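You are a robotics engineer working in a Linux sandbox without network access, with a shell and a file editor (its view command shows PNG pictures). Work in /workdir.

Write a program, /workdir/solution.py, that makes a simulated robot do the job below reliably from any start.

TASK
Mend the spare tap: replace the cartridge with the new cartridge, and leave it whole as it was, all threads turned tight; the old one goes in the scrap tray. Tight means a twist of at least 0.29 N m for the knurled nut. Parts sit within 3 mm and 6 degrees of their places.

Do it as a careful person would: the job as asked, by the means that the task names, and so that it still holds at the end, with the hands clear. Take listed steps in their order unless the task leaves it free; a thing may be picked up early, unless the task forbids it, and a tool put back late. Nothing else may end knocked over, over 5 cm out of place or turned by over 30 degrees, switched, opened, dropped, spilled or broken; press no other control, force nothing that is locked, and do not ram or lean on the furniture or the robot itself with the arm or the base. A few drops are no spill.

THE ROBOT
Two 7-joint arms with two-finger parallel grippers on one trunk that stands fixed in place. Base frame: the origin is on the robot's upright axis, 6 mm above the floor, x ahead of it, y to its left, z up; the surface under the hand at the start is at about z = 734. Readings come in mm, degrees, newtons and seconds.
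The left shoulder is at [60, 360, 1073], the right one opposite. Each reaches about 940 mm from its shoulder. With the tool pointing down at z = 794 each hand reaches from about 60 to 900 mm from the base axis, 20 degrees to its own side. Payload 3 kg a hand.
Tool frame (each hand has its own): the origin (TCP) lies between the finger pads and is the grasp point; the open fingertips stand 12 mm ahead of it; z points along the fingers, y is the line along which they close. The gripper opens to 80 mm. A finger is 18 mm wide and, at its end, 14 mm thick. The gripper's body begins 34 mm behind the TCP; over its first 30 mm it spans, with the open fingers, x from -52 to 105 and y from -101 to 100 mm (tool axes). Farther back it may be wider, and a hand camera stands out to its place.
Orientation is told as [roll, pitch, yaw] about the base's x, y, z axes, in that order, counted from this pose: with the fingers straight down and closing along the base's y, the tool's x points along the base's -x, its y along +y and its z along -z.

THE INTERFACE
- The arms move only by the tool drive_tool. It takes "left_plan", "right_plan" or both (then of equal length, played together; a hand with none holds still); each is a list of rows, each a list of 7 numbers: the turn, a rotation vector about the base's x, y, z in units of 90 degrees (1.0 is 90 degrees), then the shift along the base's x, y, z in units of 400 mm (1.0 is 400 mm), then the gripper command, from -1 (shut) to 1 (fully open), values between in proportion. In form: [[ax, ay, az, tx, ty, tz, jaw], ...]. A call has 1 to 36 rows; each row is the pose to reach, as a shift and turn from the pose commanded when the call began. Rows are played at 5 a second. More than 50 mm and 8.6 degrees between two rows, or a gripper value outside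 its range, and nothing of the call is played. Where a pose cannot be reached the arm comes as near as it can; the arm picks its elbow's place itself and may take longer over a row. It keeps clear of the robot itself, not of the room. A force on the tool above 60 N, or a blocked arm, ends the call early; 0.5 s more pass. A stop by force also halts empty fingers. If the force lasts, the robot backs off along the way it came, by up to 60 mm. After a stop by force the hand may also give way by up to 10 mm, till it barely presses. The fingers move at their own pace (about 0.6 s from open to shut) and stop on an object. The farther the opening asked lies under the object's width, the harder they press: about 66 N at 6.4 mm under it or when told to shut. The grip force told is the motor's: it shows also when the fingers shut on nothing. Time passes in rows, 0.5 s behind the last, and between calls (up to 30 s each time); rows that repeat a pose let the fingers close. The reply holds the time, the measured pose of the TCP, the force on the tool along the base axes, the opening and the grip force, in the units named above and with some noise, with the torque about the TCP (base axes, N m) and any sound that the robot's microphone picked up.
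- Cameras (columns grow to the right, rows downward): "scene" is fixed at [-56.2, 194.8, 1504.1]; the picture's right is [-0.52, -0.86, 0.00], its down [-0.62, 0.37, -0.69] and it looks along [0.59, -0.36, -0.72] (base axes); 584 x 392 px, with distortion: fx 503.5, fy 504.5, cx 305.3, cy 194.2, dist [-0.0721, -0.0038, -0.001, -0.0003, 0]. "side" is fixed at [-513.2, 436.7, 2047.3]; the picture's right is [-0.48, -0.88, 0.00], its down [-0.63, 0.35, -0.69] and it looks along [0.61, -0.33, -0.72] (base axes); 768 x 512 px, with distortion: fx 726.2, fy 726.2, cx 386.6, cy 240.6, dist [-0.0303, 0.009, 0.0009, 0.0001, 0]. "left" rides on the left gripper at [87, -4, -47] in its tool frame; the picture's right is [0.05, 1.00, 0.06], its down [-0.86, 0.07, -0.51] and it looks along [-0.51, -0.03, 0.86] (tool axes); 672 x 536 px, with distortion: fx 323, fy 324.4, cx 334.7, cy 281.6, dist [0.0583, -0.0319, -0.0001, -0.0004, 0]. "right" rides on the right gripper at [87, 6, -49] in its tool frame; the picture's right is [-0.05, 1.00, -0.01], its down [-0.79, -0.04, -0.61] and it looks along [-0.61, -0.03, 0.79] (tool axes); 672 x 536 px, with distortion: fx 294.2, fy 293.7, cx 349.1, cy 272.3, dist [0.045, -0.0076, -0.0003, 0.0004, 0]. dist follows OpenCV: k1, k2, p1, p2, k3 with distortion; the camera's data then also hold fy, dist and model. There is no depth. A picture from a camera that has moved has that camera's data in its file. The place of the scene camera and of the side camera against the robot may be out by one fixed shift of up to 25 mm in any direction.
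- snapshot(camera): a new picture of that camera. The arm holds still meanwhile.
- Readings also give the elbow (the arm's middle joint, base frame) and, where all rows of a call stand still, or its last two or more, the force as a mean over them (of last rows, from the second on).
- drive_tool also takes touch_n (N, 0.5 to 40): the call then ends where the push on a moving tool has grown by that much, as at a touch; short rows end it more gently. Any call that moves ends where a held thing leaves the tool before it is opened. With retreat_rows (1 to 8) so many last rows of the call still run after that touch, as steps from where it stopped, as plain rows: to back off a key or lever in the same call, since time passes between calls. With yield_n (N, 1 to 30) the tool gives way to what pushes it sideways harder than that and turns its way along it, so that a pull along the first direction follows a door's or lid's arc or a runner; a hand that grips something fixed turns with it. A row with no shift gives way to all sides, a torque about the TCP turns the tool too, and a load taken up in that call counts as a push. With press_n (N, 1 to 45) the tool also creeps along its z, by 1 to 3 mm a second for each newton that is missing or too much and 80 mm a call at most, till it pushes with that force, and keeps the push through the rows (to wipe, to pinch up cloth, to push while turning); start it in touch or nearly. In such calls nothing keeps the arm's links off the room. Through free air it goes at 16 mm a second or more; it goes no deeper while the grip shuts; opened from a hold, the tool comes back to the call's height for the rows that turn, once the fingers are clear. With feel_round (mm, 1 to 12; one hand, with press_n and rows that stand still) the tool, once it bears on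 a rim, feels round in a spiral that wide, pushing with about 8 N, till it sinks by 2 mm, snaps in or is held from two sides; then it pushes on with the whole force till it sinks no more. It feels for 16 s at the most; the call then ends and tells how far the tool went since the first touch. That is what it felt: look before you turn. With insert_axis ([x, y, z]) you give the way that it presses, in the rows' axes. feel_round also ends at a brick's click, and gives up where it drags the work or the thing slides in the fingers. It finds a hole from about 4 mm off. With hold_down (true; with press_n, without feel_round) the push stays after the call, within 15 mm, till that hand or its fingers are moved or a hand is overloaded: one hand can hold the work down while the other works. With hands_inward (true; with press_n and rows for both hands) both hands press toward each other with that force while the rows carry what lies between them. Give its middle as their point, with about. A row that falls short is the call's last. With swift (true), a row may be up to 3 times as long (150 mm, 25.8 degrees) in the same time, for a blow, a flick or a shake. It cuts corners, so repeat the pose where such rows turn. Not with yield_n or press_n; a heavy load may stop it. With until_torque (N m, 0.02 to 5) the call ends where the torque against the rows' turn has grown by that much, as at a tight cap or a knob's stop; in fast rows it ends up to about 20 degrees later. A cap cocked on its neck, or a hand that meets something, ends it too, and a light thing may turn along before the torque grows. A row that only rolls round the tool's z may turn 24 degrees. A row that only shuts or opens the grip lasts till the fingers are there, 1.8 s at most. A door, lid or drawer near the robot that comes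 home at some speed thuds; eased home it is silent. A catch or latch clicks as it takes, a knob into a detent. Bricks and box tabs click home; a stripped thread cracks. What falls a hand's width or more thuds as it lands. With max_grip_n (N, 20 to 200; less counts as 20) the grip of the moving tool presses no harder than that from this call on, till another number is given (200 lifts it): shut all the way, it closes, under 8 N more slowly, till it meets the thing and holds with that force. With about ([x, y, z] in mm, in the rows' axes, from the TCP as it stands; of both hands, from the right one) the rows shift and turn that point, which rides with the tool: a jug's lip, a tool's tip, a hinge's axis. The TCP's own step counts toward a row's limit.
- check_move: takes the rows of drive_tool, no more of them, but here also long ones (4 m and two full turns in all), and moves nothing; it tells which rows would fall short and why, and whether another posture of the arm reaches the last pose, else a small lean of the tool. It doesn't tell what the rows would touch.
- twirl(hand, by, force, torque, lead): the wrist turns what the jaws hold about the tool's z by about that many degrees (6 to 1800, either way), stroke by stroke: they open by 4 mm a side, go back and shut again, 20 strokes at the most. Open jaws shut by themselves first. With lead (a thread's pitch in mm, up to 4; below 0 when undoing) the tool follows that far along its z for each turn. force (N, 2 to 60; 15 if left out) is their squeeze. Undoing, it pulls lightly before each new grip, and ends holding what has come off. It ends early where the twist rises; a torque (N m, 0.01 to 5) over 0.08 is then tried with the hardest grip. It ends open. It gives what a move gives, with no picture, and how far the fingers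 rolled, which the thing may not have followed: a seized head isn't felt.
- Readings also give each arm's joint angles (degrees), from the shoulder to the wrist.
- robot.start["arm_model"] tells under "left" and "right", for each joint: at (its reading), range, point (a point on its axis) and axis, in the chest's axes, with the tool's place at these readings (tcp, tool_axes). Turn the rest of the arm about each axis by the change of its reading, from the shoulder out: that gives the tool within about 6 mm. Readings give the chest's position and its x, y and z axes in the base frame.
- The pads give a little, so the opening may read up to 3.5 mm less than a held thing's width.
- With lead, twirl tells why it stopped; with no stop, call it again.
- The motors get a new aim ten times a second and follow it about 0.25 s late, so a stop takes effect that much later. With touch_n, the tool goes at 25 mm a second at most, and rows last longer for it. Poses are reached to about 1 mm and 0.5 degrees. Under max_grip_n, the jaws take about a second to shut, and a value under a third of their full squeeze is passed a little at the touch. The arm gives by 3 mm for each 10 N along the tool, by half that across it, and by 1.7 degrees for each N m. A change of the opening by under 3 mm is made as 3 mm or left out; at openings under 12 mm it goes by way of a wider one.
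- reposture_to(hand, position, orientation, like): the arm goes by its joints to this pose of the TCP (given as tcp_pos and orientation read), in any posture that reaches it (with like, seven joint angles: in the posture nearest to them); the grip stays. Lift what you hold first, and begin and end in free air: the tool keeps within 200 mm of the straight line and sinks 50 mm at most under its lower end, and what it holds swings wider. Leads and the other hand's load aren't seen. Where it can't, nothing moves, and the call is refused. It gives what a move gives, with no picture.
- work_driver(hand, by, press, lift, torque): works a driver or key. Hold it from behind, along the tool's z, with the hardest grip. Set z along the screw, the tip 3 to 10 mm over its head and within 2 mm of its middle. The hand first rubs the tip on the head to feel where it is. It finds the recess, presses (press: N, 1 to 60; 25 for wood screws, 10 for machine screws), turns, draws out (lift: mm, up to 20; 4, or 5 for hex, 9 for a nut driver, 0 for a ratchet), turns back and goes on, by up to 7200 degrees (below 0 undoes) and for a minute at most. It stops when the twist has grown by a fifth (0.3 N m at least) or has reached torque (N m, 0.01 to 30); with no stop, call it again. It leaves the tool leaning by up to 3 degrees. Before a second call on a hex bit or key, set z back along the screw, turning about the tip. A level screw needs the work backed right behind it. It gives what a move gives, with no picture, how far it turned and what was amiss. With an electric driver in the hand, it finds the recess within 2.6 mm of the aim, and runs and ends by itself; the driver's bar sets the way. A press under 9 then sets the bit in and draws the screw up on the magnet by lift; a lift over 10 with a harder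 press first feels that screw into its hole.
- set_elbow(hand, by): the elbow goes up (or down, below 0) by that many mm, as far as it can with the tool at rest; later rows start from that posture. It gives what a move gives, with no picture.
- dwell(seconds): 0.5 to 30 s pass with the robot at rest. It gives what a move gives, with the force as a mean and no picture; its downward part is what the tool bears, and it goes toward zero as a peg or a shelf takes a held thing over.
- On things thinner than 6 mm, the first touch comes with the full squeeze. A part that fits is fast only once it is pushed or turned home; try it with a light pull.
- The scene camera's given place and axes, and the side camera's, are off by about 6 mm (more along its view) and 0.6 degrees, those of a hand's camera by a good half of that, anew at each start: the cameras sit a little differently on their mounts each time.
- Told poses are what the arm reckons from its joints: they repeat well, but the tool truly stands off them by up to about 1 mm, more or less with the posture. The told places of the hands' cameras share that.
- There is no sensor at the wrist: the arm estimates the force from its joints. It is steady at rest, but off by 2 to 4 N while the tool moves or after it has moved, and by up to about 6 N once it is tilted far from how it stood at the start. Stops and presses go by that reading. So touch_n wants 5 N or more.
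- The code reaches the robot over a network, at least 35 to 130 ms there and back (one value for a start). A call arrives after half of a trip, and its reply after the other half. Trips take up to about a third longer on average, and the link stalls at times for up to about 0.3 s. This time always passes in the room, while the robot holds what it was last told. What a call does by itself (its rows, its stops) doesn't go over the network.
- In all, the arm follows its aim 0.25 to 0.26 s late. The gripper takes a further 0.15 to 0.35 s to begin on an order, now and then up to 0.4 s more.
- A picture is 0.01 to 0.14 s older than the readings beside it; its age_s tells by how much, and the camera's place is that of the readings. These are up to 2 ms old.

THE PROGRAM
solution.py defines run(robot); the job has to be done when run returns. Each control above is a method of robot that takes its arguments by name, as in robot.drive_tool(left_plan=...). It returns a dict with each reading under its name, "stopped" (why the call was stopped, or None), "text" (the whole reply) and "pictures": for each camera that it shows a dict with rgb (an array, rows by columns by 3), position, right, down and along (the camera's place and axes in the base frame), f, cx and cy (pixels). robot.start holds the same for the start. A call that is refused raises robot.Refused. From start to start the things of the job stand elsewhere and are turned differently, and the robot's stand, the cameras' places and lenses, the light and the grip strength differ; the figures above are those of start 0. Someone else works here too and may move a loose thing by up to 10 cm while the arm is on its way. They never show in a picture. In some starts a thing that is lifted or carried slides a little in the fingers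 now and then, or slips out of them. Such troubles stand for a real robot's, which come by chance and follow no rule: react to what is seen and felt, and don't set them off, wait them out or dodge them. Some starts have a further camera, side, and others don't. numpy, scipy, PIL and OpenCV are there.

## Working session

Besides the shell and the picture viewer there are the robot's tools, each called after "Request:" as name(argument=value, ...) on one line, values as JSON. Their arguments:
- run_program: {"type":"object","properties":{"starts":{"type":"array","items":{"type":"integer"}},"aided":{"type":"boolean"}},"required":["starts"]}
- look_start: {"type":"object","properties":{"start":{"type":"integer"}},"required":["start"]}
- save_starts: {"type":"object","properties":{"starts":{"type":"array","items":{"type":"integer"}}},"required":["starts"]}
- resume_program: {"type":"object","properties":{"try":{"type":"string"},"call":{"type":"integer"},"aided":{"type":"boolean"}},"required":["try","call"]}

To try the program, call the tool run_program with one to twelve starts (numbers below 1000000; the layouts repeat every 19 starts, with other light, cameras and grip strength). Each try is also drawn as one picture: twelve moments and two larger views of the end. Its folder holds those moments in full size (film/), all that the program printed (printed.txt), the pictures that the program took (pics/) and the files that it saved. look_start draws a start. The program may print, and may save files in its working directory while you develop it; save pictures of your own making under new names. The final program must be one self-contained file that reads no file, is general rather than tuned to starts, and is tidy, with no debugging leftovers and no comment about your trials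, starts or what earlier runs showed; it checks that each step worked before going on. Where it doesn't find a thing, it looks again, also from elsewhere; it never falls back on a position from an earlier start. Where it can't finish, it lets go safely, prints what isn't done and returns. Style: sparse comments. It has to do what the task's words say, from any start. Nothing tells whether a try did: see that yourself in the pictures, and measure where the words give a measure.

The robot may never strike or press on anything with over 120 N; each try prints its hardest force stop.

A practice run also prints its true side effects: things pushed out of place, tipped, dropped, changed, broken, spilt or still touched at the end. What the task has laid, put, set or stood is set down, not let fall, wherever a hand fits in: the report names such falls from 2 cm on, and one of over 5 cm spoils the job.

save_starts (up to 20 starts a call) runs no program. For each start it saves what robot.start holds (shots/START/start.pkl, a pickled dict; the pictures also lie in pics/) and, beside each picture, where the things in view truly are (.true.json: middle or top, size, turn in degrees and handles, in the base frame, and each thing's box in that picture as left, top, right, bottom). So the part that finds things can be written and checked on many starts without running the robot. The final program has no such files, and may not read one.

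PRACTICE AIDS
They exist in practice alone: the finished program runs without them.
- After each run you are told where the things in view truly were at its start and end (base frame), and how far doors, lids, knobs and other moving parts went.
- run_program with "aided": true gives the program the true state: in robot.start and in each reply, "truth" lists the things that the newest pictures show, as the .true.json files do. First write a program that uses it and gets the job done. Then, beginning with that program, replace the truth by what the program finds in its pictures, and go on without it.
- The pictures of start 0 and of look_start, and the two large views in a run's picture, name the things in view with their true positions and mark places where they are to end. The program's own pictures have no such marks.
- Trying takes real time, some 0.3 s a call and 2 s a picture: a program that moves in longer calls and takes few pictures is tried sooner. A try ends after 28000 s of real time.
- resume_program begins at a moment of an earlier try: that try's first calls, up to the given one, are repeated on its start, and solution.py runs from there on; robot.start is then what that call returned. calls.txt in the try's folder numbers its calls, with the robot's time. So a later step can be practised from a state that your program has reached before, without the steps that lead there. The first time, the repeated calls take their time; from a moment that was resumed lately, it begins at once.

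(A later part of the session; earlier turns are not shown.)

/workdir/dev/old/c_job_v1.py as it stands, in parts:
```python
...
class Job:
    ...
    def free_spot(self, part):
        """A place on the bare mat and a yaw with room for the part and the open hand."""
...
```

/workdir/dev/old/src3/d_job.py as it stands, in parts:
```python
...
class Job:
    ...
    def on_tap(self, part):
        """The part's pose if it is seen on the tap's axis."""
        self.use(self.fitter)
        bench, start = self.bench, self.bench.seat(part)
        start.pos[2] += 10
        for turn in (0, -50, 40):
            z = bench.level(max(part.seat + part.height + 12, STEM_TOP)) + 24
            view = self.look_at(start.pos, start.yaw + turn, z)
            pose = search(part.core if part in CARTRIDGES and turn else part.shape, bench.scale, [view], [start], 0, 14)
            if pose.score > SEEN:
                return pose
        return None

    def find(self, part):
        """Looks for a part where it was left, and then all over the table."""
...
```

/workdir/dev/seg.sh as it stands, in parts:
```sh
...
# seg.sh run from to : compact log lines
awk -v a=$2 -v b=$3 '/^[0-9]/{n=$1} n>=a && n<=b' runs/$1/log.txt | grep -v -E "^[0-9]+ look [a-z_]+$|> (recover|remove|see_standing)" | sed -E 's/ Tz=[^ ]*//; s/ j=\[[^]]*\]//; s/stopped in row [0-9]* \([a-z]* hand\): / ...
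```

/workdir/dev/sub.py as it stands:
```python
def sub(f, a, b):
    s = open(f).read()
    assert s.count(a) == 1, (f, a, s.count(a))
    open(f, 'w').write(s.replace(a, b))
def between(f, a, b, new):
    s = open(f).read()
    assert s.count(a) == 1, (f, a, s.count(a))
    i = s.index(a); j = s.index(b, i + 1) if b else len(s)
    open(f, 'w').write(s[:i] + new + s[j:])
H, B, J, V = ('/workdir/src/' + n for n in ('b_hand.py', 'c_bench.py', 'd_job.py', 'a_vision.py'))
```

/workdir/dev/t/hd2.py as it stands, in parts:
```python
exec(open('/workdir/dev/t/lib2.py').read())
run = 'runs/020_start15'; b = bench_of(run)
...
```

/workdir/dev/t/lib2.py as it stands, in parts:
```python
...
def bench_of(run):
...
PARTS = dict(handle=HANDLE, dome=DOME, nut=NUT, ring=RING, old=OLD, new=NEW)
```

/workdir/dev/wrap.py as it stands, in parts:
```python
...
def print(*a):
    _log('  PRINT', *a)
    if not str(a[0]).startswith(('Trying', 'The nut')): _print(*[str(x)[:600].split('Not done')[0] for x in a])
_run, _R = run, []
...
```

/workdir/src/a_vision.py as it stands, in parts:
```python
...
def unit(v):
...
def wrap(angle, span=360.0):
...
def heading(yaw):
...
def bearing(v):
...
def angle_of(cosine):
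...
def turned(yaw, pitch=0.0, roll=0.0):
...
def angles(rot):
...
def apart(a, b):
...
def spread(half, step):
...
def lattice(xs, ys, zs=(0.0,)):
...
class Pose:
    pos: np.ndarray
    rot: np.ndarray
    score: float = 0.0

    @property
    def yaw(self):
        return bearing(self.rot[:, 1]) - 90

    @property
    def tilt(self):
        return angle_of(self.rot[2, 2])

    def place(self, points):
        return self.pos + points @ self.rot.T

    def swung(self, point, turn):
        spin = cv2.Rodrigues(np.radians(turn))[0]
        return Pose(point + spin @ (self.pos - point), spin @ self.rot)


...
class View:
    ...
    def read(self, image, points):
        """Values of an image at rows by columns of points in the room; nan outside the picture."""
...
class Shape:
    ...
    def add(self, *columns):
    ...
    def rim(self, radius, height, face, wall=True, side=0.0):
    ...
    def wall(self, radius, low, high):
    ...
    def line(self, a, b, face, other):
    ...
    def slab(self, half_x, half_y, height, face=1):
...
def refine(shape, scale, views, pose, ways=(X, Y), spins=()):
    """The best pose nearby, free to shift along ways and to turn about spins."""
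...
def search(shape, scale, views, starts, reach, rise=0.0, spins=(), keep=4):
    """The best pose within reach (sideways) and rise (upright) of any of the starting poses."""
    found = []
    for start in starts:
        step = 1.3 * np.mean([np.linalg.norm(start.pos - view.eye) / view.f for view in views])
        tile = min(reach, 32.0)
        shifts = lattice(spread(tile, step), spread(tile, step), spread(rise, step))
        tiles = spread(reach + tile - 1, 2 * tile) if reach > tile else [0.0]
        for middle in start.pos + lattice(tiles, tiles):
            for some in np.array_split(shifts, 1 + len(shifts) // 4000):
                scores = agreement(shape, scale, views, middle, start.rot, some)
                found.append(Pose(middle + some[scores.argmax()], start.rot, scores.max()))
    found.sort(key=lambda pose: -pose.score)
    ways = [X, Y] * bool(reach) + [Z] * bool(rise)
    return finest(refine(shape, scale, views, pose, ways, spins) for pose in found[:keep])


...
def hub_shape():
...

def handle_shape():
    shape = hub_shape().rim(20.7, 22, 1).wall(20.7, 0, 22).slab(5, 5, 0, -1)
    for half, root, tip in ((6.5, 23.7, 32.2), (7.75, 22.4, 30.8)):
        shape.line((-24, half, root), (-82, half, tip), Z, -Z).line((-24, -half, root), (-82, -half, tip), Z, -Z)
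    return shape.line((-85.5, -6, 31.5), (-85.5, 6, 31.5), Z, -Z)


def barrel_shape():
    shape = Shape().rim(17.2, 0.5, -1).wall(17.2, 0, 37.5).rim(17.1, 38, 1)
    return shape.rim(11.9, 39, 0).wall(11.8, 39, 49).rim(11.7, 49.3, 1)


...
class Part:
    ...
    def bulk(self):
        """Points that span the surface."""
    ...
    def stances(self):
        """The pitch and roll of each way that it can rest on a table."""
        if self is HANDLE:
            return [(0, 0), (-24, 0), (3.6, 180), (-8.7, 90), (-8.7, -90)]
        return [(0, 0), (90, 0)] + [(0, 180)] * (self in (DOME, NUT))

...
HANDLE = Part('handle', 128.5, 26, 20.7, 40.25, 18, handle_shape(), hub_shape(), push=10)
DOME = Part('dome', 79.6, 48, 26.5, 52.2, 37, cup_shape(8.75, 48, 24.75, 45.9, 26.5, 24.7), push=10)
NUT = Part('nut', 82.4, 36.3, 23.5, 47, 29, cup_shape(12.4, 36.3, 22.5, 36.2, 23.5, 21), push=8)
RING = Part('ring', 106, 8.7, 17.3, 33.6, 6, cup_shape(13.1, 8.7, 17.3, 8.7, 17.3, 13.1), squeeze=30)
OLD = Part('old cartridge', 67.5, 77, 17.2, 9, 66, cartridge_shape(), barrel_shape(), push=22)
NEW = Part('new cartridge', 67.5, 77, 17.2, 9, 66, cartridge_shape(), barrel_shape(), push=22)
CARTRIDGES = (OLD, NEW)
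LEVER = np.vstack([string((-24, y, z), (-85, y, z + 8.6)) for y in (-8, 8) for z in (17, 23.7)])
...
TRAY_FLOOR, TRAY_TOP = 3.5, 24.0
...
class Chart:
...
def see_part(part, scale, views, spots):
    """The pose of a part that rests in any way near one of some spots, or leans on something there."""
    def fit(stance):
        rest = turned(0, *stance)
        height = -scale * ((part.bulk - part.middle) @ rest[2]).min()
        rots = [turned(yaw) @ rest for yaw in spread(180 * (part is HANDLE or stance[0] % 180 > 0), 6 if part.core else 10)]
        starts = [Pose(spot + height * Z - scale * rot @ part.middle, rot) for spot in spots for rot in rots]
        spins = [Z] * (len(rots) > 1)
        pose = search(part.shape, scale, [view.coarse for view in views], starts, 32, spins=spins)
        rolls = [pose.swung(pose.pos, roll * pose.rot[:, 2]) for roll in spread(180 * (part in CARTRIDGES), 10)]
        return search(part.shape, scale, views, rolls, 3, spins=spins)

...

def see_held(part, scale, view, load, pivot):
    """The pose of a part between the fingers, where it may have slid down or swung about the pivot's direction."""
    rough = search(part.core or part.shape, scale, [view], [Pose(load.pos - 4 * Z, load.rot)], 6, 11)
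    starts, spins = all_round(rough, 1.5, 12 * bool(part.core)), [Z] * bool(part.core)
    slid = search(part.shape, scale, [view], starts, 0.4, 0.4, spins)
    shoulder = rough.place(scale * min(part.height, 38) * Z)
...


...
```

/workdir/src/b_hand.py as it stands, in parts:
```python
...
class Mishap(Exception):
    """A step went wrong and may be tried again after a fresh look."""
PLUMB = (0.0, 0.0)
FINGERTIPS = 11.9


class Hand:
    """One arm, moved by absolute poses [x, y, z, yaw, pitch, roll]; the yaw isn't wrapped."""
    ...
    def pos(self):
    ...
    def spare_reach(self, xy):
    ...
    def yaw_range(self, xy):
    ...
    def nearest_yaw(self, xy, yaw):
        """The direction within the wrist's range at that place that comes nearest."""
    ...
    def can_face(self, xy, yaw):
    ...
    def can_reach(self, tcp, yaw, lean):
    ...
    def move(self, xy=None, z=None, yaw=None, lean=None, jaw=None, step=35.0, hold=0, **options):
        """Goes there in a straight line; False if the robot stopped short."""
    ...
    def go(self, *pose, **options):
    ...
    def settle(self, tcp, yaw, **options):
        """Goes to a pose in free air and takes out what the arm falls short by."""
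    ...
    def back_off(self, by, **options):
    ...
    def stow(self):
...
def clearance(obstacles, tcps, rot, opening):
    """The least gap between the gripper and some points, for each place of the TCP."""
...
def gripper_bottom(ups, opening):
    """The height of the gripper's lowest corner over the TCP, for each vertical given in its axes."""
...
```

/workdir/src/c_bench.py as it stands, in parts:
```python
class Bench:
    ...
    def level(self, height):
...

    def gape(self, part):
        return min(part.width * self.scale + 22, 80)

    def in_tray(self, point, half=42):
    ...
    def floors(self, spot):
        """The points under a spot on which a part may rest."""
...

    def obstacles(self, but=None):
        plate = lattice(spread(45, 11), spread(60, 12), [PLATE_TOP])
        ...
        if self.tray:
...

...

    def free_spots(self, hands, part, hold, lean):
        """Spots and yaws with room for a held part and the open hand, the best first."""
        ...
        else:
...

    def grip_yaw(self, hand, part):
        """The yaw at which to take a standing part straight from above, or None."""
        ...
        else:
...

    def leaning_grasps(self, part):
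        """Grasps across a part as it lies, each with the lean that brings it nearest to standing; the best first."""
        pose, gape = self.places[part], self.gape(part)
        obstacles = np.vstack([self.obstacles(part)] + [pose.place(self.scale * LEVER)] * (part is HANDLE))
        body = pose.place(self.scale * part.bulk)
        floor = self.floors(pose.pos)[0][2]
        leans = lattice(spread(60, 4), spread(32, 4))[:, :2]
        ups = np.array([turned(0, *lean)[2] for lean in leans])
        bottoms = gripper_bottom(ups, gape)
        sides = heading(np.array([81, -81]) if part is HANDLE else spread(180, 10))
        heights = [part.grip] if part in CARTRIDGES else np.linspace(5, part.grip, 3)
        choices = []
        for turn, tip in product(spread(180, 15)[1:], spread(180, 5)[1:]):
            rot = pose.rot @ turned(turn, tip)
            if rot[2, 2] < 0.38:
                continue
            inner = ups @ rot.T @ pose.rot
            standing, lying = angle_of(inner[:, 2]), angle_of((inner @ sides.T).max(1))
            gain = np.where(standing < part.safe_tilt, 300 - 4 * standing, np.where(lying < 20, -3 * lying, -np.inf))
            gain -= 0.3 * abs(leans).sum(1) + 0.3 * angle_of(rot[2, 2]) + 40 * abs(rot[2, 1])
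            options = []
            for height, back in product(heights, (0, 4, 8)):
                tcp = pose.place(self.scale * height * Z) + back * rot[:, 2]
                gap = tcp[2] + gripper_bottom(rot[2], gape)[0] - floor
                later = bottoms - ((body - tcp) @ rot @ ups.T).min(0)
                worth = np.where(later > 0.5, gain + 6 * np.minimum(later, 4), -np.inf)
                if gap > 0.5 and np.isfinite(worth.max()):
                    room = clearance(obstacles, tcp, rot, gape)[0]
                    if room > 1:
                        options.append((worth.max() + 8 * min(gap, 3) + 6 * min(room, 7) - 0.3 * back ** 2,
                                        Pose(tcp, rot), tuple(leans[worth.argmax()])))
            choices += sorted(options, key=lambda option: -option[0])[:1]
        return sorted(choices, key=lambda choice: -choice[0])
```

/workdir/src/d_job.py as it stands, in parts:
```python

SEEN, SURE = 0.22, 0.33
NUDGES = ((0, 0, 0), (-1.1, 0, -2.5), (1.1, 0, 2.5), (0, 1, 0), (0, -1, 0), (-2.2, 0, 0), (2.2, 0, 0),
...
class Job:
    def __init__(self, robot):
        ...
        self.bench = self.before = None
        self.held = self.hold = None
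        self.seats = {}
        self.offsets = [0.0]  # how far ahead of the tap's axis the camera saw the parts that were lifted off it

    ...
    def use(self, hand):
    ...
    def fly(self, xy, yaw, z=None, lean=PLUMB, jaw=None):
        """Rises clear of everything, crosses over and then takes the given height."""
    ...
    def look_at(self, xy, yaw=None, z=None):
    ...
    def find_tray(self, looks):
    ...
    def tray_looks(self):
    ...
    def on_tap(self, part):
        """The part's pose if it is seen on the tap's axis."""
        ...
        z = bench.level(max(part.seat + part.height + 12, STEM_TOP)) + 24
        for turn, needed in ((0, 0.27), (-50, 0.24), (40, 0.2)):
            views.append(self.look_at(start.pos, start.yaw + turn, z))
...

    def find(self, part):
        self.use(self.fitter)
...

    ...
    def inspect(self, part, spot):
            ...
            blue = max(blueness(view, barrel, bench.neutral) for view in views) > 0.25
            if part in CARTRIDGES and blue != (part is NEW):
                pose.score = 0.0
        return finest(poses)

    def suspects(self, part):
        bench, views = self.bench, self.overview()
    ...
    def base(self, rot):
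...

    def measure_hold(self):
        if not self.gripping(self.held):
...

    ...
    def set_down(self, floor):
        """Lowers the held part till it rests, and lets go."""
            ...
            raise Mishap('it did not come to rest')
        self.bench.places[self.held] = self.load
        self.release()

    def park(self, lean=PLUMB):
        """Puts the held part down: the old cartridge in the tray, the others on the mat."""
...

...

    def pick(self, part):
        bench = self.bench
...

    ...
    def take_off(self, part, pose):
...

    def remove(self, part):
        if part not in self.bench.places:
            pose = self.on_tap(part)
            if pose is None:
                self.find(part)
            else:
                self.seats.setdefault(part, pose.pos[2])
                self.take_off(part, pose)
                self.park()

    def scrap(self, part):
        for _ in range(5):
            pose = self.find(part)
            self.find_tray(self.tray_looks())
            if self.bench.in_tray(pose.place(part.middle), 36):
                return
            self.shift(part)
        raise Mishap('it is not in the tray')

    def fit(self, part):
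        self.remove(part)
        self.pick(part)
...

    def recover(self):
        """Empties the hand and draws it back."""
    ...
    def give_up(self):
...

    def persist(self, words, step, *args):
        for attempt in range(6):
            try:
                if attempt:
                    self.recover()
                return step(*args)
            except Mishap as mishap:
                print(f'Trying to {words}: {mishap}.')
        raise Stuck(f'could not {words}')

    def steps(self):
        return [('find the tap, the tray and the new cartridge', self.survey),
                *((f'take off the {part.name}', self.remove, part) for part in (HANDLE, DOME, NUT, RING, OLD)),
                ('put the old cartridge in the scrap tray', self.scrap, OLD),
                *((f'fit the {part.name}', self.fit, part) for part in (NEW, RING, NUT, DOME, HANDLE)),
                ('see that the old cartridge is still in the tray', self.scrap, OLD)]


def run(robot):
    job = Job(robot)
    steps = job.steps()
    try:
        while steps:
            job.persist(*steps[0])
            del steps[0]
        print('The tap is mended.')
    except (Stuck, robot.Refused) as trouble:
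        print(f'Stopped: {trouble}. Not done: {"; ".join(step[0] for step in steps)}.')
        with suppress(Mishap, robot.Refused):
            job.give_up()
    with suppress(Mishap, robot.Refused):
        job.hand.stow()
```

```bash
cd /workdir && python3 - <<'EOF'
exec(open('/workdir/dev/sub.py').read())
between(V, 'def handle_shape():', 'def barrel_shape():', '''def handle_shape():
    shape = hub_shape().rim(20.7, 22, 1).wall(20.7, 0, 22).rim(20.7, 0, -1, False).slab(5, 5, 0, -1)
    for side, (half, root, face) in product((1, -1), ((6.5, 23.7, Z), (7.75, 22.4, Z), (7.75, 19.5, -Z))):
        shape.line((-24, side * half, root), (-82, side * half, root + 8.45), face, unit(face + 0.5 * side * Y))
    return shape.line((-85.5, -6, 31.5), (-85.5, 6, 31.5), Z, -Z)


''')
sub(V, "(-8.7, 90), (-8.7, -90)", "(-10, 90), (-10, -90)")
between(V, "    def fit(stance):", "        rolls = [", '''    def fit(stance):
        rest, centre = turned(0, *stance), (part.bulk.min(0) + part.bulk.max(0)) / 2
        height = -scale * ((part.bulk - centre) @ rest[2]).min()
        yaws = spread(180 * (part is HANDLE or stance[0] % 180 > 0), 6 if part.core else 10)
        starts = [Pose(spot + height * Z - scale * turned(yaw) @ rest @ centre, turned(yaw) @ rest)
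                  for spot in spots for yaw in yaws]
        spins = [Z] * (len(yaws) > 1)
        pose = search(part.shape, scale, [view.coarse for view in views], starts, 48 if part is HANDLE else 34, spins=spins)
''')
sub(V, "tile = min(reach, 32.0)", "tile = min(reach, 48.0)")
between(B, "    def leaning_grasps(self, part):", None, '''    def leaning_grasps(self, part):
        """Grasps across a part as it lies, with their width and the lean that best stands it up; the best first."""
        pose = self.places[part]
        obstacles = np.vstack([self.obstacles(part)] + [pose.place(self.scale * LEVER)] * (part is HANDLE))
        obstacles = obstacles[np.argsort(apart(obstacles, pose.pos))[:900]]
        body = pose.place(self.scale * part.bulk)
        floor = self.floors(pose.pos)[0][2]
        leans = lattice(spread(60, 4), spread(32, 4))[:, :2]
        ups = np.array([turned(0, *lean)[2] for lean in leans])
        bottoms = {width: gripper_bottom(ups, self.gape(width)) for _, width in part.girths}
        sides = heading(np.array([80, -80]) if part is HANDLE else spread(180, 10))
        choices = []
        for turn, tip in product(spread(180, 15)[1:], spread(180, 5)[1:]):
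            rot = pose.rot @ turned(turn, tip)
            if rot[2, 2] < 0.38:
                continue
            inner = ups @ rot.T @ pose.rot
            standing, lying = angle_of(inner[:, 2]), angle_of((inner @ sides.T).max(1))
            gain = np.where(standing < part.safe_tilt, 300 - 4 * standing, np.where(lying < 20, -3 * lying, -np.inf))
            gain -= 0.3 * abs(leans).sum(1) + 0.3 * angle_of(rot[2, 2]) + 40 * abs(rot[2, 1])
            options = []
            for (height, width), back in product(part.girths, (0, 4, 8)):
                tcp = pose.place(self.scale * height * Z) + back * rot[:, 2]
                held = (body - tcp) @ rot
                gap = tcp[2] + gripper_bottom(rot[2], self.gape(width, 11))[0] - floor
                later = bottoms[width] - (held @ ups.T).min(0)
                worth = np.where(later > 0.5, gain + 6 * np.minimum(later, 4), -np.inf)
                if gap > 0.5 and np.isfinite(worth.max()) and (held[:, 2] - 10 * (abs(held[:, 0]) > 25)).max() < 31:
                    room = clearance(obstacles, tcp, rot, self.gape(width, 11))[0]
                    if room > 1:
                        options.append((worth.max() + 8 * min(gap, 3) + 6 * min(room, 7) - 0.3 * back ** 2 + 0.5 * width,
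                                        Pose(tcp, rot), width, tuple(leans[worth.argmax()])))
            choices += sorted(options, key=lambda option: -option[0])[:1]
        return [choice[1:] for choice in sorted(choices, key=lambda choice: -choice[0])]
''')
sub(B, '''    def gape(self, part):
        return min(part.width * self.scale + 22, 80)
''', '''    def gape(self, width, play=22):
        return min(width * self.scale + play, 80)
''')
sub(V, '''    @property
    def safe_tilt(self):''', '''    @property
    def girths(self):
        """Heights over its foot at which it can be grasped, with its width there."""
        if self in CARTRIDGES:
            return [(20, 34.4), (30, 34.4), (self.grip, self.width)]
        return [(height, self.width) for height in np.linspace(5, self.grip, 3)]

    @property
    def safe_tilt(self):''')
EOF
grep -n "gape(\|gripping(\|clamp(" src/*.py
```

```text
src/c_bench.py:21:    def gape(self, width, play=22):
src/c_bench.py:73:        obstacles, gape = self.obstacles(part), self.gape(part)
src/c_bench.py:112:            gap = clearance(obstacles, pose.pos + self.grip_height(part) * Z, turned(yaw), self.gape(part))[0]
src/c_bench.py:127:        bottoms = {width: gripper_bottom(ups, self.gape(width)) for _, width in part.girths}
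src/c_bench.py:142:                gap = tcp[2] + gripper_bottom(rot[2], self.gape(width, 11))[0] - floor
src/c_bench.py:146:                    room = clearance(obstacles, tcp, rot, self.gape(width, 11))[0]
src/d_job.py:263:    def gripping(self, part):
src/d_job.py:266:    def clamp(self, part):
src/d_job.py:268:        if not self.gripping(part):
src/d_job.py:270:        if not self.gripping(part):
src/d_job.py:277:        hand.settle(tcp + back * ((hand.aim[:3] - tcp) @ back), yaw, jaw=self.bench.gape(part))
src/d_job.py:281:        self.clamp(part)
src/d_job.py:286:        if not self.gripping(self.held):
src/d_job.py:294:        self.hand.move(jaw=self.bench.gape(part), hold=4)
src/d_job.py:363:                    self.fly(start, yaw, start[2], slant, bench.gape(part))
src/d_job.py:381:        self.fly(pose.pos, yaw, (pose.pos + up)[2] + 45, jaw=bench.gape(part))
src/d_job.py:400:        self.clamp(NUT)
src/d_job.py:454:            if self.load.pos[2] > seat + slack or not self.gripping(part):
src/d_job.py:490:        hand.go(jaw=self.bench.gape(part))
src/d_job.py:536:        if not (part and self.gripping(part)):
```

```bash
cd /workdir && python3 - <<'EOF'
exec(open('/workdir/dev/sub.py').read())
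between(J, "    def gripping(self, part):", "    def measure_hold(self):", '''    @property
    def gripping(self):
        return -3.5 < self.hand.opening - self.width * self.bench.scale < 4

    def clamp(self, part):
        self.hand.move(jaw=0, hold=6 if part.squeeze < 200 else 4, max_grip_n=part.squeeze)
        if not self.gripping:
            self.hand.move(hold=5)
        if not self.gripping:
            raise Mishap('the fingers did not close on it')

    def grasp(self, part, pose, tcp, yaw, width=None, play=PLAY):
        """Comes down along the fingers and takes the part."""
        hand, self.width = self.hand, width or part.width
        back = turned(yaw, *hand.lean)[:, 2]
        hand.settle(tcp + back * ((hand.aim[:3] - tcp) @ back), yaw, jaw=self.bench.gape(self.width, play))
        if not any(hand.move(tcp, tcp[2], yaw, step=5, touch_n=force) or np.linalg.norm(hand.pos - tcp) < 2.5
                   for force in (8, 12)):
            raise Mishap('the fingers met something')
        self.clamp(part)
        self.held, self.load = part, pose
        self.bench.places.pop(part, None)
        self.laid.discard(part)

''')
sub(J, "if not self.gripping(self.held):", "if not self.gripping:")
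sub(J, "self.hand.move(jaw=self.bench.gape(part), hold=4)", "self.hand.move(jaw=self.bench.gape(self.width), hold=4)")
sub(J, "45, jaw=bench.gape(part))", "45, jaw=bench.gape(part.width))")
sub(J, "or not self.gripping(part):", "or not self.gripping:")
sub(J, "hand.go(jaw=self.bench.gape(part))", "hand.go(jaw=self.bench.gape(part.width))")
sub(J, "(part and self.gripping(part))", "(part and self.gripping)")
sub(J, "        self.held = self.hold = None\n", "        self.held = self.hold = self.width = None\n        self.laid = set()\n")
sub(J, "        self.bench.places[self.held] = self.load\n", "        self.bench.places[self.held] = self.load\n        self.laid.add(self.held)\n")
sub(H, "FINGERTIPS = 11.9\n", "FINGERTIPS = 11.9\nPLAY, TIGHT_PLAY = 22, 11  # by how much the jaws open wider than what they take\n")
s = open(B).read().replace("self.gape(width, 11)", "self.gape(width, TIGHT_PLAY)").replace("play=22", "play=PLAY").replace("turned(yaw), self.gape(part))", "turned(yaw), self.gape(part.width))"); open(B, 'w').write(s)
between(B, "    def free_spots(self", "    def grip_yaw(self", '''    def tray_spots(self, hand):
        """Points of the tray's floor, each with a merit."""
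        spots = self.tray.place(lattice(spread(15, 5), spread(15, 5), [TRAY_FLOOR]))
        spots = spots[hand.spare_reach(spots) > -5]
        return spots, 20 * np.minimum(hand.spare_reach(spots), 5) - 3 * apart(spots, self.tray.pos)

    def mat_spots(self, hands, part, shun=None):
        """Bare points of the mat that the hands reach, each with a merit."""
        reach = np.min([hand.spare_reach(self.mat) for hand in hands], 0)
        merit = 0.5 * np.minimum(self.room, 50) + np.minimum(reach, 90) - apart(self.mat, self.tap.pos)
        if shun:
            merit += 5 * np.minimum(apart(self.mat, shun.pos), 170)
        usable = (self.room > part.radius * self.scale + 6) & (reach > 10)
        return self.mat[usable], merit[usable]

    def best_spots(self, spots, merit, hands, part, hold, lean, gape):
        """Spots and yaws with room for a held part and the open hand, the best first."""
        obstacles = self.obstacles(part)
        near, choices = cKDTree(obstacles[obstacles[:, 2] < self.level(100), :2]), []
        for yaw in np.linspace(*hands[0].yaw_range(self.tap.pos), 21)[2:-2] if len(spots) else ():
            rot = turned(yaw, *lean)
            tcps = spots - self.base(part, hold, rot)
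            margin = near.query((tcps[:, None] + hold.place(self.scale * part.bulk[::2]) @ rot.T)[..., :2])[0].min(1)
            gap = np.minimum(margin - 3, clearance(obstacles, tcps, rot, gape))
            gap = np.minimum(gap, near.query(spots[:, :2])[0] - part.radius * self.scale - 3)
            axis = rot @ hold.rot[:, 2]
            later = turned(bearing(axis), 50) if axis[2] < 0.5 else turned(yaw)
            later_gap = np.minimum(clearance(obstacles, tcps, later, gape), hands[-1].spare_reach(tcps + 200 * later[:, 2]))
            worth = (merit + 40 * np.minimum(gap, 12) + 10 * np.minimum(later_gap, 12) + 2 * np.minimum(margin, 25)
                     - 0.1 * abs(yaw - hands[0].yaw))
            if gap[worth.argmax()] > 1:
                choices.append((worth.max(), spots[worth.argmax()], yaw))
        return [choice[1:] for choice in sorted(choices, key=lambda choice: -choice[0])]

''')
between(J, "    def park(self, lean=PLUMB):", "    def pick(self, part):", '''    def free_spot(self, lean, shun):
        """Where to put the held part: the old cartridge in the tray if this hand gets there, else on the mat."""
        hand, bench, part = self.hand, self.bench, self.held
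        hands = [hand] + [self.helper] * (part is OLD) + [self.fitter]
        for spots, merit in [bench.tray_spots(hand)] * (part is OLD) + [bench.mat_spots(hands, part, shun)]:
            for spot, yaw in bench.best_spots(spots, merit, hands, part, self.hold, lean, bench.gape(self.width)):
                if hand.can_reach(spot - self.base(turned(yaw, *lean)), yaw, lean):
                    return spot, yaw
        raise Mishap('there is no room to put it down')

    def park(self, lean=PLUMB, shun=None):
        for _ in range(4):
            spot, yaw = self.free_spot(lean, shun)
            tcp, tray = spot - self.base(turned(yaw, *lean)), self.bench.tray
            self.fly(tcp, yaw, tcp[2] + 50, lean)
            if self.bench.in_tray(spot) and lean == PLUMB:
                self.find_tray(self.tray_looks())
            if apart(tray.pos, self.bench.tray.pos) < 8 and abs(self.hand.yaw - yaw) < 1:
                return self.set_down(spot[2])
        raise Mishap('the tray did not stay in its place')

    def lift(self, part):
        """Takes a part as it lies with either hand. Gives the lean to put it down with, or None if it is hemmed in."""
        bench, hands = self.bench, [self.fitter, self.helper]
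        if part is OLD and not len(bench.tray_spots(self.fitter)[0]):
            hands.reverse()
        grasps = bench.leaning_grasps(part)
        for hand in hands:
            tried = []
            for grip, width, lean in grasps:
                yaw, slant = angles(grip.rot)
                if (not hand.can_face(grip.pos, yaw) or hand.spare_reach(grip.place(200 * Z)) < 0
                        or any(abs(grip.rot - rot).max() < 0.15 for rot in tried)):
                    continue
                tried.append(grip.rot)
                yaw, start = hand.nearest_yaw(grip.pos, yaw), grip.place(55 * Z)
                self.use(hand)
                if hand.can_reach(grip.pos, yaw, slant) and hand.can_reach(start, yaw, slant):
                    self.fly(start, yaw, start[2], slant, bench.gape(width, TIGHT_PLAY))
                    self.grasp(part, bench.places[part], grip.pos, yaw, width, TIGHT_PLAY)
                    hand.back_off(30, step=8)
                    return lean
        return None

    def shift(self, part):
        """Puts a part in a better place, standing if there is room for that, or else clears a neighbour away."""
        pose, places = self.bench.places[part], self.bench.places
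        for other in sorted(places, key=lambda other: apart(places[other].pos, pose.pos)):
            if other is part or (other is not OLD and apart(self.find(other).pos, pose.pos) < 150):
                lean = self.lift(other)
                if lean:
                    return self.park(lean, None if other is part else pose)
        raise Mishap('neither hand can get at it')

''')
between(J, "        for turn, needed in (", "    def find(self, part):", '''        for turn in (0, -50, 40):
            views.append(self.look_at(start.pos, start.yaw + turn, z))
            pose = search(part.shape, bench.scale, views, [start], 0, 14)
            if refine(part.shape, bench.scale, views, pose).score > SURE:
                return pose
        pose = see_askew(part, bench.scale, views, start)
        return pose if pose.score > SEEN else None

''')
sub(J, "SEEN, SURE = 0.22, 0.33", "SEEN, SURE = 0.22, 0.27")
sub(V, "def see_held(", '''def see_askew(part, scale, views, near):
    """The pose of a part that hangs in any way near a pose."""
    middle = near.place(scale * part.middle)
    starts = [near] + [near.swung(middle, tilt * heading(way)) for tilt in (10, 22) for way in range(0, 360, 30)]
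    pose = search(part.shape, scale, [view.coarse for view in views], starts, 12, 18, (X, Y, Z))
    return refine(part.shape, scale, views, pose, (X, Y, Z), (X, Y, Z))


def see_held(''')
sub(J, '''            if part in CARTRIDGES and blue != (part is NEW):
                pose.score = 0.0
''', '''            if part in CARTRIDGES and blue != (part is NEW):
                pose.score = 0.0
            elif bench.taken(part, pose):
                pose.score /= 2
''')
sub(B, "    def obstacles(self, but=None):", '''    def taken(self, part, pose):
        """Whether another part is known to lie where this pose would put the part."""
        middle = pose.place(self.scale * part.middle)
        return any(apart(place.place(self.scale * other.middle), middle) < 22
                   for other, place in self.places.items() if other is not part)

    def obstacles(self, but=None):''')
between(J, "    def remove(self, part):", "    def fit(self, part):", '''    def remove(self, part):
        if part in self.bench.places:
            return
        pose = self.on_tap(part)
        if pose:
            self.seats.setdefault(part, pose.pos[2])
            self.take_off(part, pose)
            self.park()
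        elif part is not OLD or OLD not in self.seats:
            self.find(part)

    def scrap(self):
        for _ in range(5):
            pose = self.find(OLD)
            self.find_tray(self.tray_looks())
            if OLD in self.laid and self.bench.in_tray(pose.place(OLD.middle), 36):
                return
            self.shift(OLD)
        raise Mishap('it is not in the tray')

''')
between(J, "    def persist(self, words", None, '''    def persist(self, words, step, *args):
        """Whether the step worked within a few attempts."""
        for attempt in range(6):
            try:
                if attempt:
                    self.recover()
                step(*args)
                return True
            except Mishap as mishap:
                print(f'Trying to {words}: {mishap}.')
        self.give_up()
        return False

    def steps(self):
        return [('find the tap, the tray and the new cartridge', self.survey),
                *((f'take off the {part.name}', self.remove, part) for part in (HANDLE, DOME, NUT, RING, OLD)),
                ('put the old cartridge in the scrap tray', self.scrap),
                *((f'fit the {part.name}', self.fit, part) for part in (NEW, RING, NUT, DOME, HANDLE)),
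                ('see that the old cartridge is still in the tray', self.scrap)]


def run(robot):
    job = Job(robot)
    undone = [words for words, *_ in job.steps()]
    try:
        for words, step, *args in job.steps():
            if job.persist(words, step, *args):
                undone.remove(words)
            elif step != job.scrap:
                break
    except (Stuck, Mishap, robot.Refused) as trouble:
        print(f'Stopped: {trouble}.')
        with suppress(Mishap, robot.Refused):
            job.give_up()
    with suppress(Mishap, robot.Refused):
        job.hand.stow()
    print(f'Not done: {"; ".join(undone)}.' if undone else 'The tap is mended.')
''')
sub('/workdir/dev/wrap.py', ".split('Not done')[0]", ".split(';')[0]")
EOF
cat > dev/t/cover.py <<'EOF'
exec(open('/workdir/dev/t/lib2.py').read())
from collections import Counter
rng = np.random.default_rng(int(sys.argv[1])); hands = [Hand(FakeRobot, s) for s in ('left', 'right')]
def parked(run):
    b = bench_of(run); L = open(run + '/log.txt').read()
    for k in ('handle', 'dome', 'nut', 'ring', 'old'):
        m = re.search(r'> find  ' + k + r'[^<]*<(\[.*\]) y(\S+) s', L); b.places[PARTS[k]] = Pose(np.array(eval(m[1])), turned(float(m[2])))
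    return b
def free(b, part, pose):
    pts = pose.place(b.scale * part.bulk); ob = b.obstacles(part); mid = pose.place(b.scale * part.middle)
    loc = abs((pts - b.tap.pos) @ b.tap.rot)[:, :2] / b.scale
    return not ((loc < (45, 60)).all(1).any() or any(b.in_tray(p, 49) for p in pts[::3]) or cKDTree(ob).query(pts)[0].min() < 7 or any(apart(q.pos, mid) < 42 for o, q in b.places.items() if o is not part))
cnt = Counter(); t0 = time.time()
for run in sys.argv[3:]:
    b0 = parked(run); full = dict(b0.places)
    for it in range(int(sys.argv[2])):
        k = rng.choice(list(PARTS)); part = PARTS[k]; b = b0
        order = [HANDLE, DOME, NUT, RING]
        b.places = {p: q for p, q in full.items() if (p in order and (part in CARTRIDGES or order.index(p) < order.index(part))) or p is (NEW if part is OLD or (part is not NEW and it % 2) else OLD)}
        while 1:
            st = part.stances[rng.integers(len(part.stances))] if rng.random() < .6 else (0, 0) if part in (RING, HANDLE) else (90, 0)
            rot = turned(rng.uniform(-180, 180), *st); c = b.tap.pos + rng.uniform(50, 190) * heading(rng.uniform(0, 360))
            c = c - b.scale * ((part.bulk - part.middle) @ rot[2]).min() * Z - b.scale * rot @ part.middle
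            if free(b, part, Pose(c, rot)): break
        way = rot[:, 1] * rng.choice([1, -1]) * [1, 1, 0]
        for i in range(1, 25):
            if not free(b, part, Pose(c + 2 * i * way, rot)): c = c + 2 * (i - 1) * way; break
        b.places[part] = Pose(c, rot)
        gs = b.leaning_grasps(part); res = 'none'
        for h in hands:
            g = next((g for g in gs if h.can_face(g[0].pos, angles(g[0].rot)[0]) and h.spare_reach(g[0].place(200 * Z)) >= 0), None)
            if g:
                tilt = angle_of((turned(0, *g[2]) @ g[0].rot.T @ rot)[2, 2]); res = h.side[0] + ('-up' if tilt < 50 else '-lie'); break
        if res == 'none':
            b.places = {p: (q if p in (part, OLD) else Pose(q.pos + 2000, q.rot)) for p, q in b.places.items()}
            if any(h.can_face(g[0].pos, angles(g[0].rot)[0]) and h.spare_reach(g[0].place(200 * Z)) >= 0 for g in b.leaning_grasps(part) for h in hands): res = 'clear'
            else: print(run[-2:], k, st, ((Pose(c, rot).place(part.middle) - b.tap.pos) @ b.tap.rot)[:2].round(), 'yaw', round(angles(rot)[0] if st[0] != 90 else bearing(rot[:, 2])), len(gs))
        cnt[res] += 1
print(cnt, time.time() - t0)
EOF
(python3 dev/t/cover.py 1 20 runs/020_start{16,17,18,19} > /tmp/a.txt 2>&1 & python3 dev/t/cover.py 2 20 runs/020_start{20,21,22,25} > /tmp/b.txt 2>&1; wait); cat /tmp/a.txt /tmp/b.txt
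```

```text
16 handle (-10, -90) [136.  12.] yaw 47 0
18 ring (0, 0) [-82. -50.] yaw 67 0
18 nut (90, 0) [-67.  40.] yaw -1 0
18 ring (0, 0) [ 59. -31.] yaw -92 0
18 nut (90, 0) [139. -63.] yaw -80 0
18 old (90, 0) [169. -53.] yaw -110 0
18 old (90, 0) [135. -80.] yaw -82 0
19 nut (90, 0) [ 75. -49.] yaw 68 0
19 old (90, 0) [120. 111.] yaw -55 0
19 dome (90, 0) [118.  64.] yaw -16 0
19 ring (90, 0) [ 68. -41.] yaw -89 0
19 old (90, 0) [184. -43.] yaw -47 0
Counter({'l-up': 49, 'none': 12, 'l-lie': 10, 'clear': 6, 'r-up': 2, 'r-lie': 1}) 30.8903751373291
20 handle (-10, 90) [ 83. -38.] yaw -165 0
20 dome (0, 180) [-72.  15.] yaw -157 0
20 old (90, 0) [-71. -25.] yaw 77 0
20 old (90, 0) [158. -82.] yaw 37 0
21 nut (90, 0) [-97.  35.] yaw 16 0
21 ring (0, 0) [-76.  47.] yaw -9 0
21 ring (90, 0) [171.  63.] yaw -130 0
22 new (90, 0) [116.  76.] yaw -11 0
22 new (90, 0) [133. -11.] yaw -69 0
22 ring (0, 0) [ 62. -44.] yaw 54 0
22 ring (0, 0) [ 67. -27.] yaw 59 0
22 ring (0, 0) [-62. -59.] yaw -149 0
22 ring (90, 0) [131.  -6.] yaw -127 0
22 dome (0, 0) [74. 29.] yaw 42 0
22 handle (0, 0) [-97.  31.] yaw -141 0
25 handle (0, 0) [-78.  -1.] yaw -25 0
25 ring (0, 0) [-67.   2.] yaw 51 0
25 ring (0, 0) [ 67. -44.] yaw -35 0
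25 ring (90, 0) [-56.  88.] yaw 38 0
25 handle (-10, 90) [56. 90.] yaw 84 0
Counter({'l-up': 41, 'none': 20, 'l-lie': 14, 'clear': 5}) 33.77685475349426
```

```bash
cd /workdir && ls && wc -l src/*.py
```

```text
dev
my
pics
runs
shots
solution.py
src
start0
  516 src/a_vision.py
  169 src/b_hand.py
  164 src/c_bench.py
  608 src/d_job.py
 1457 total
```

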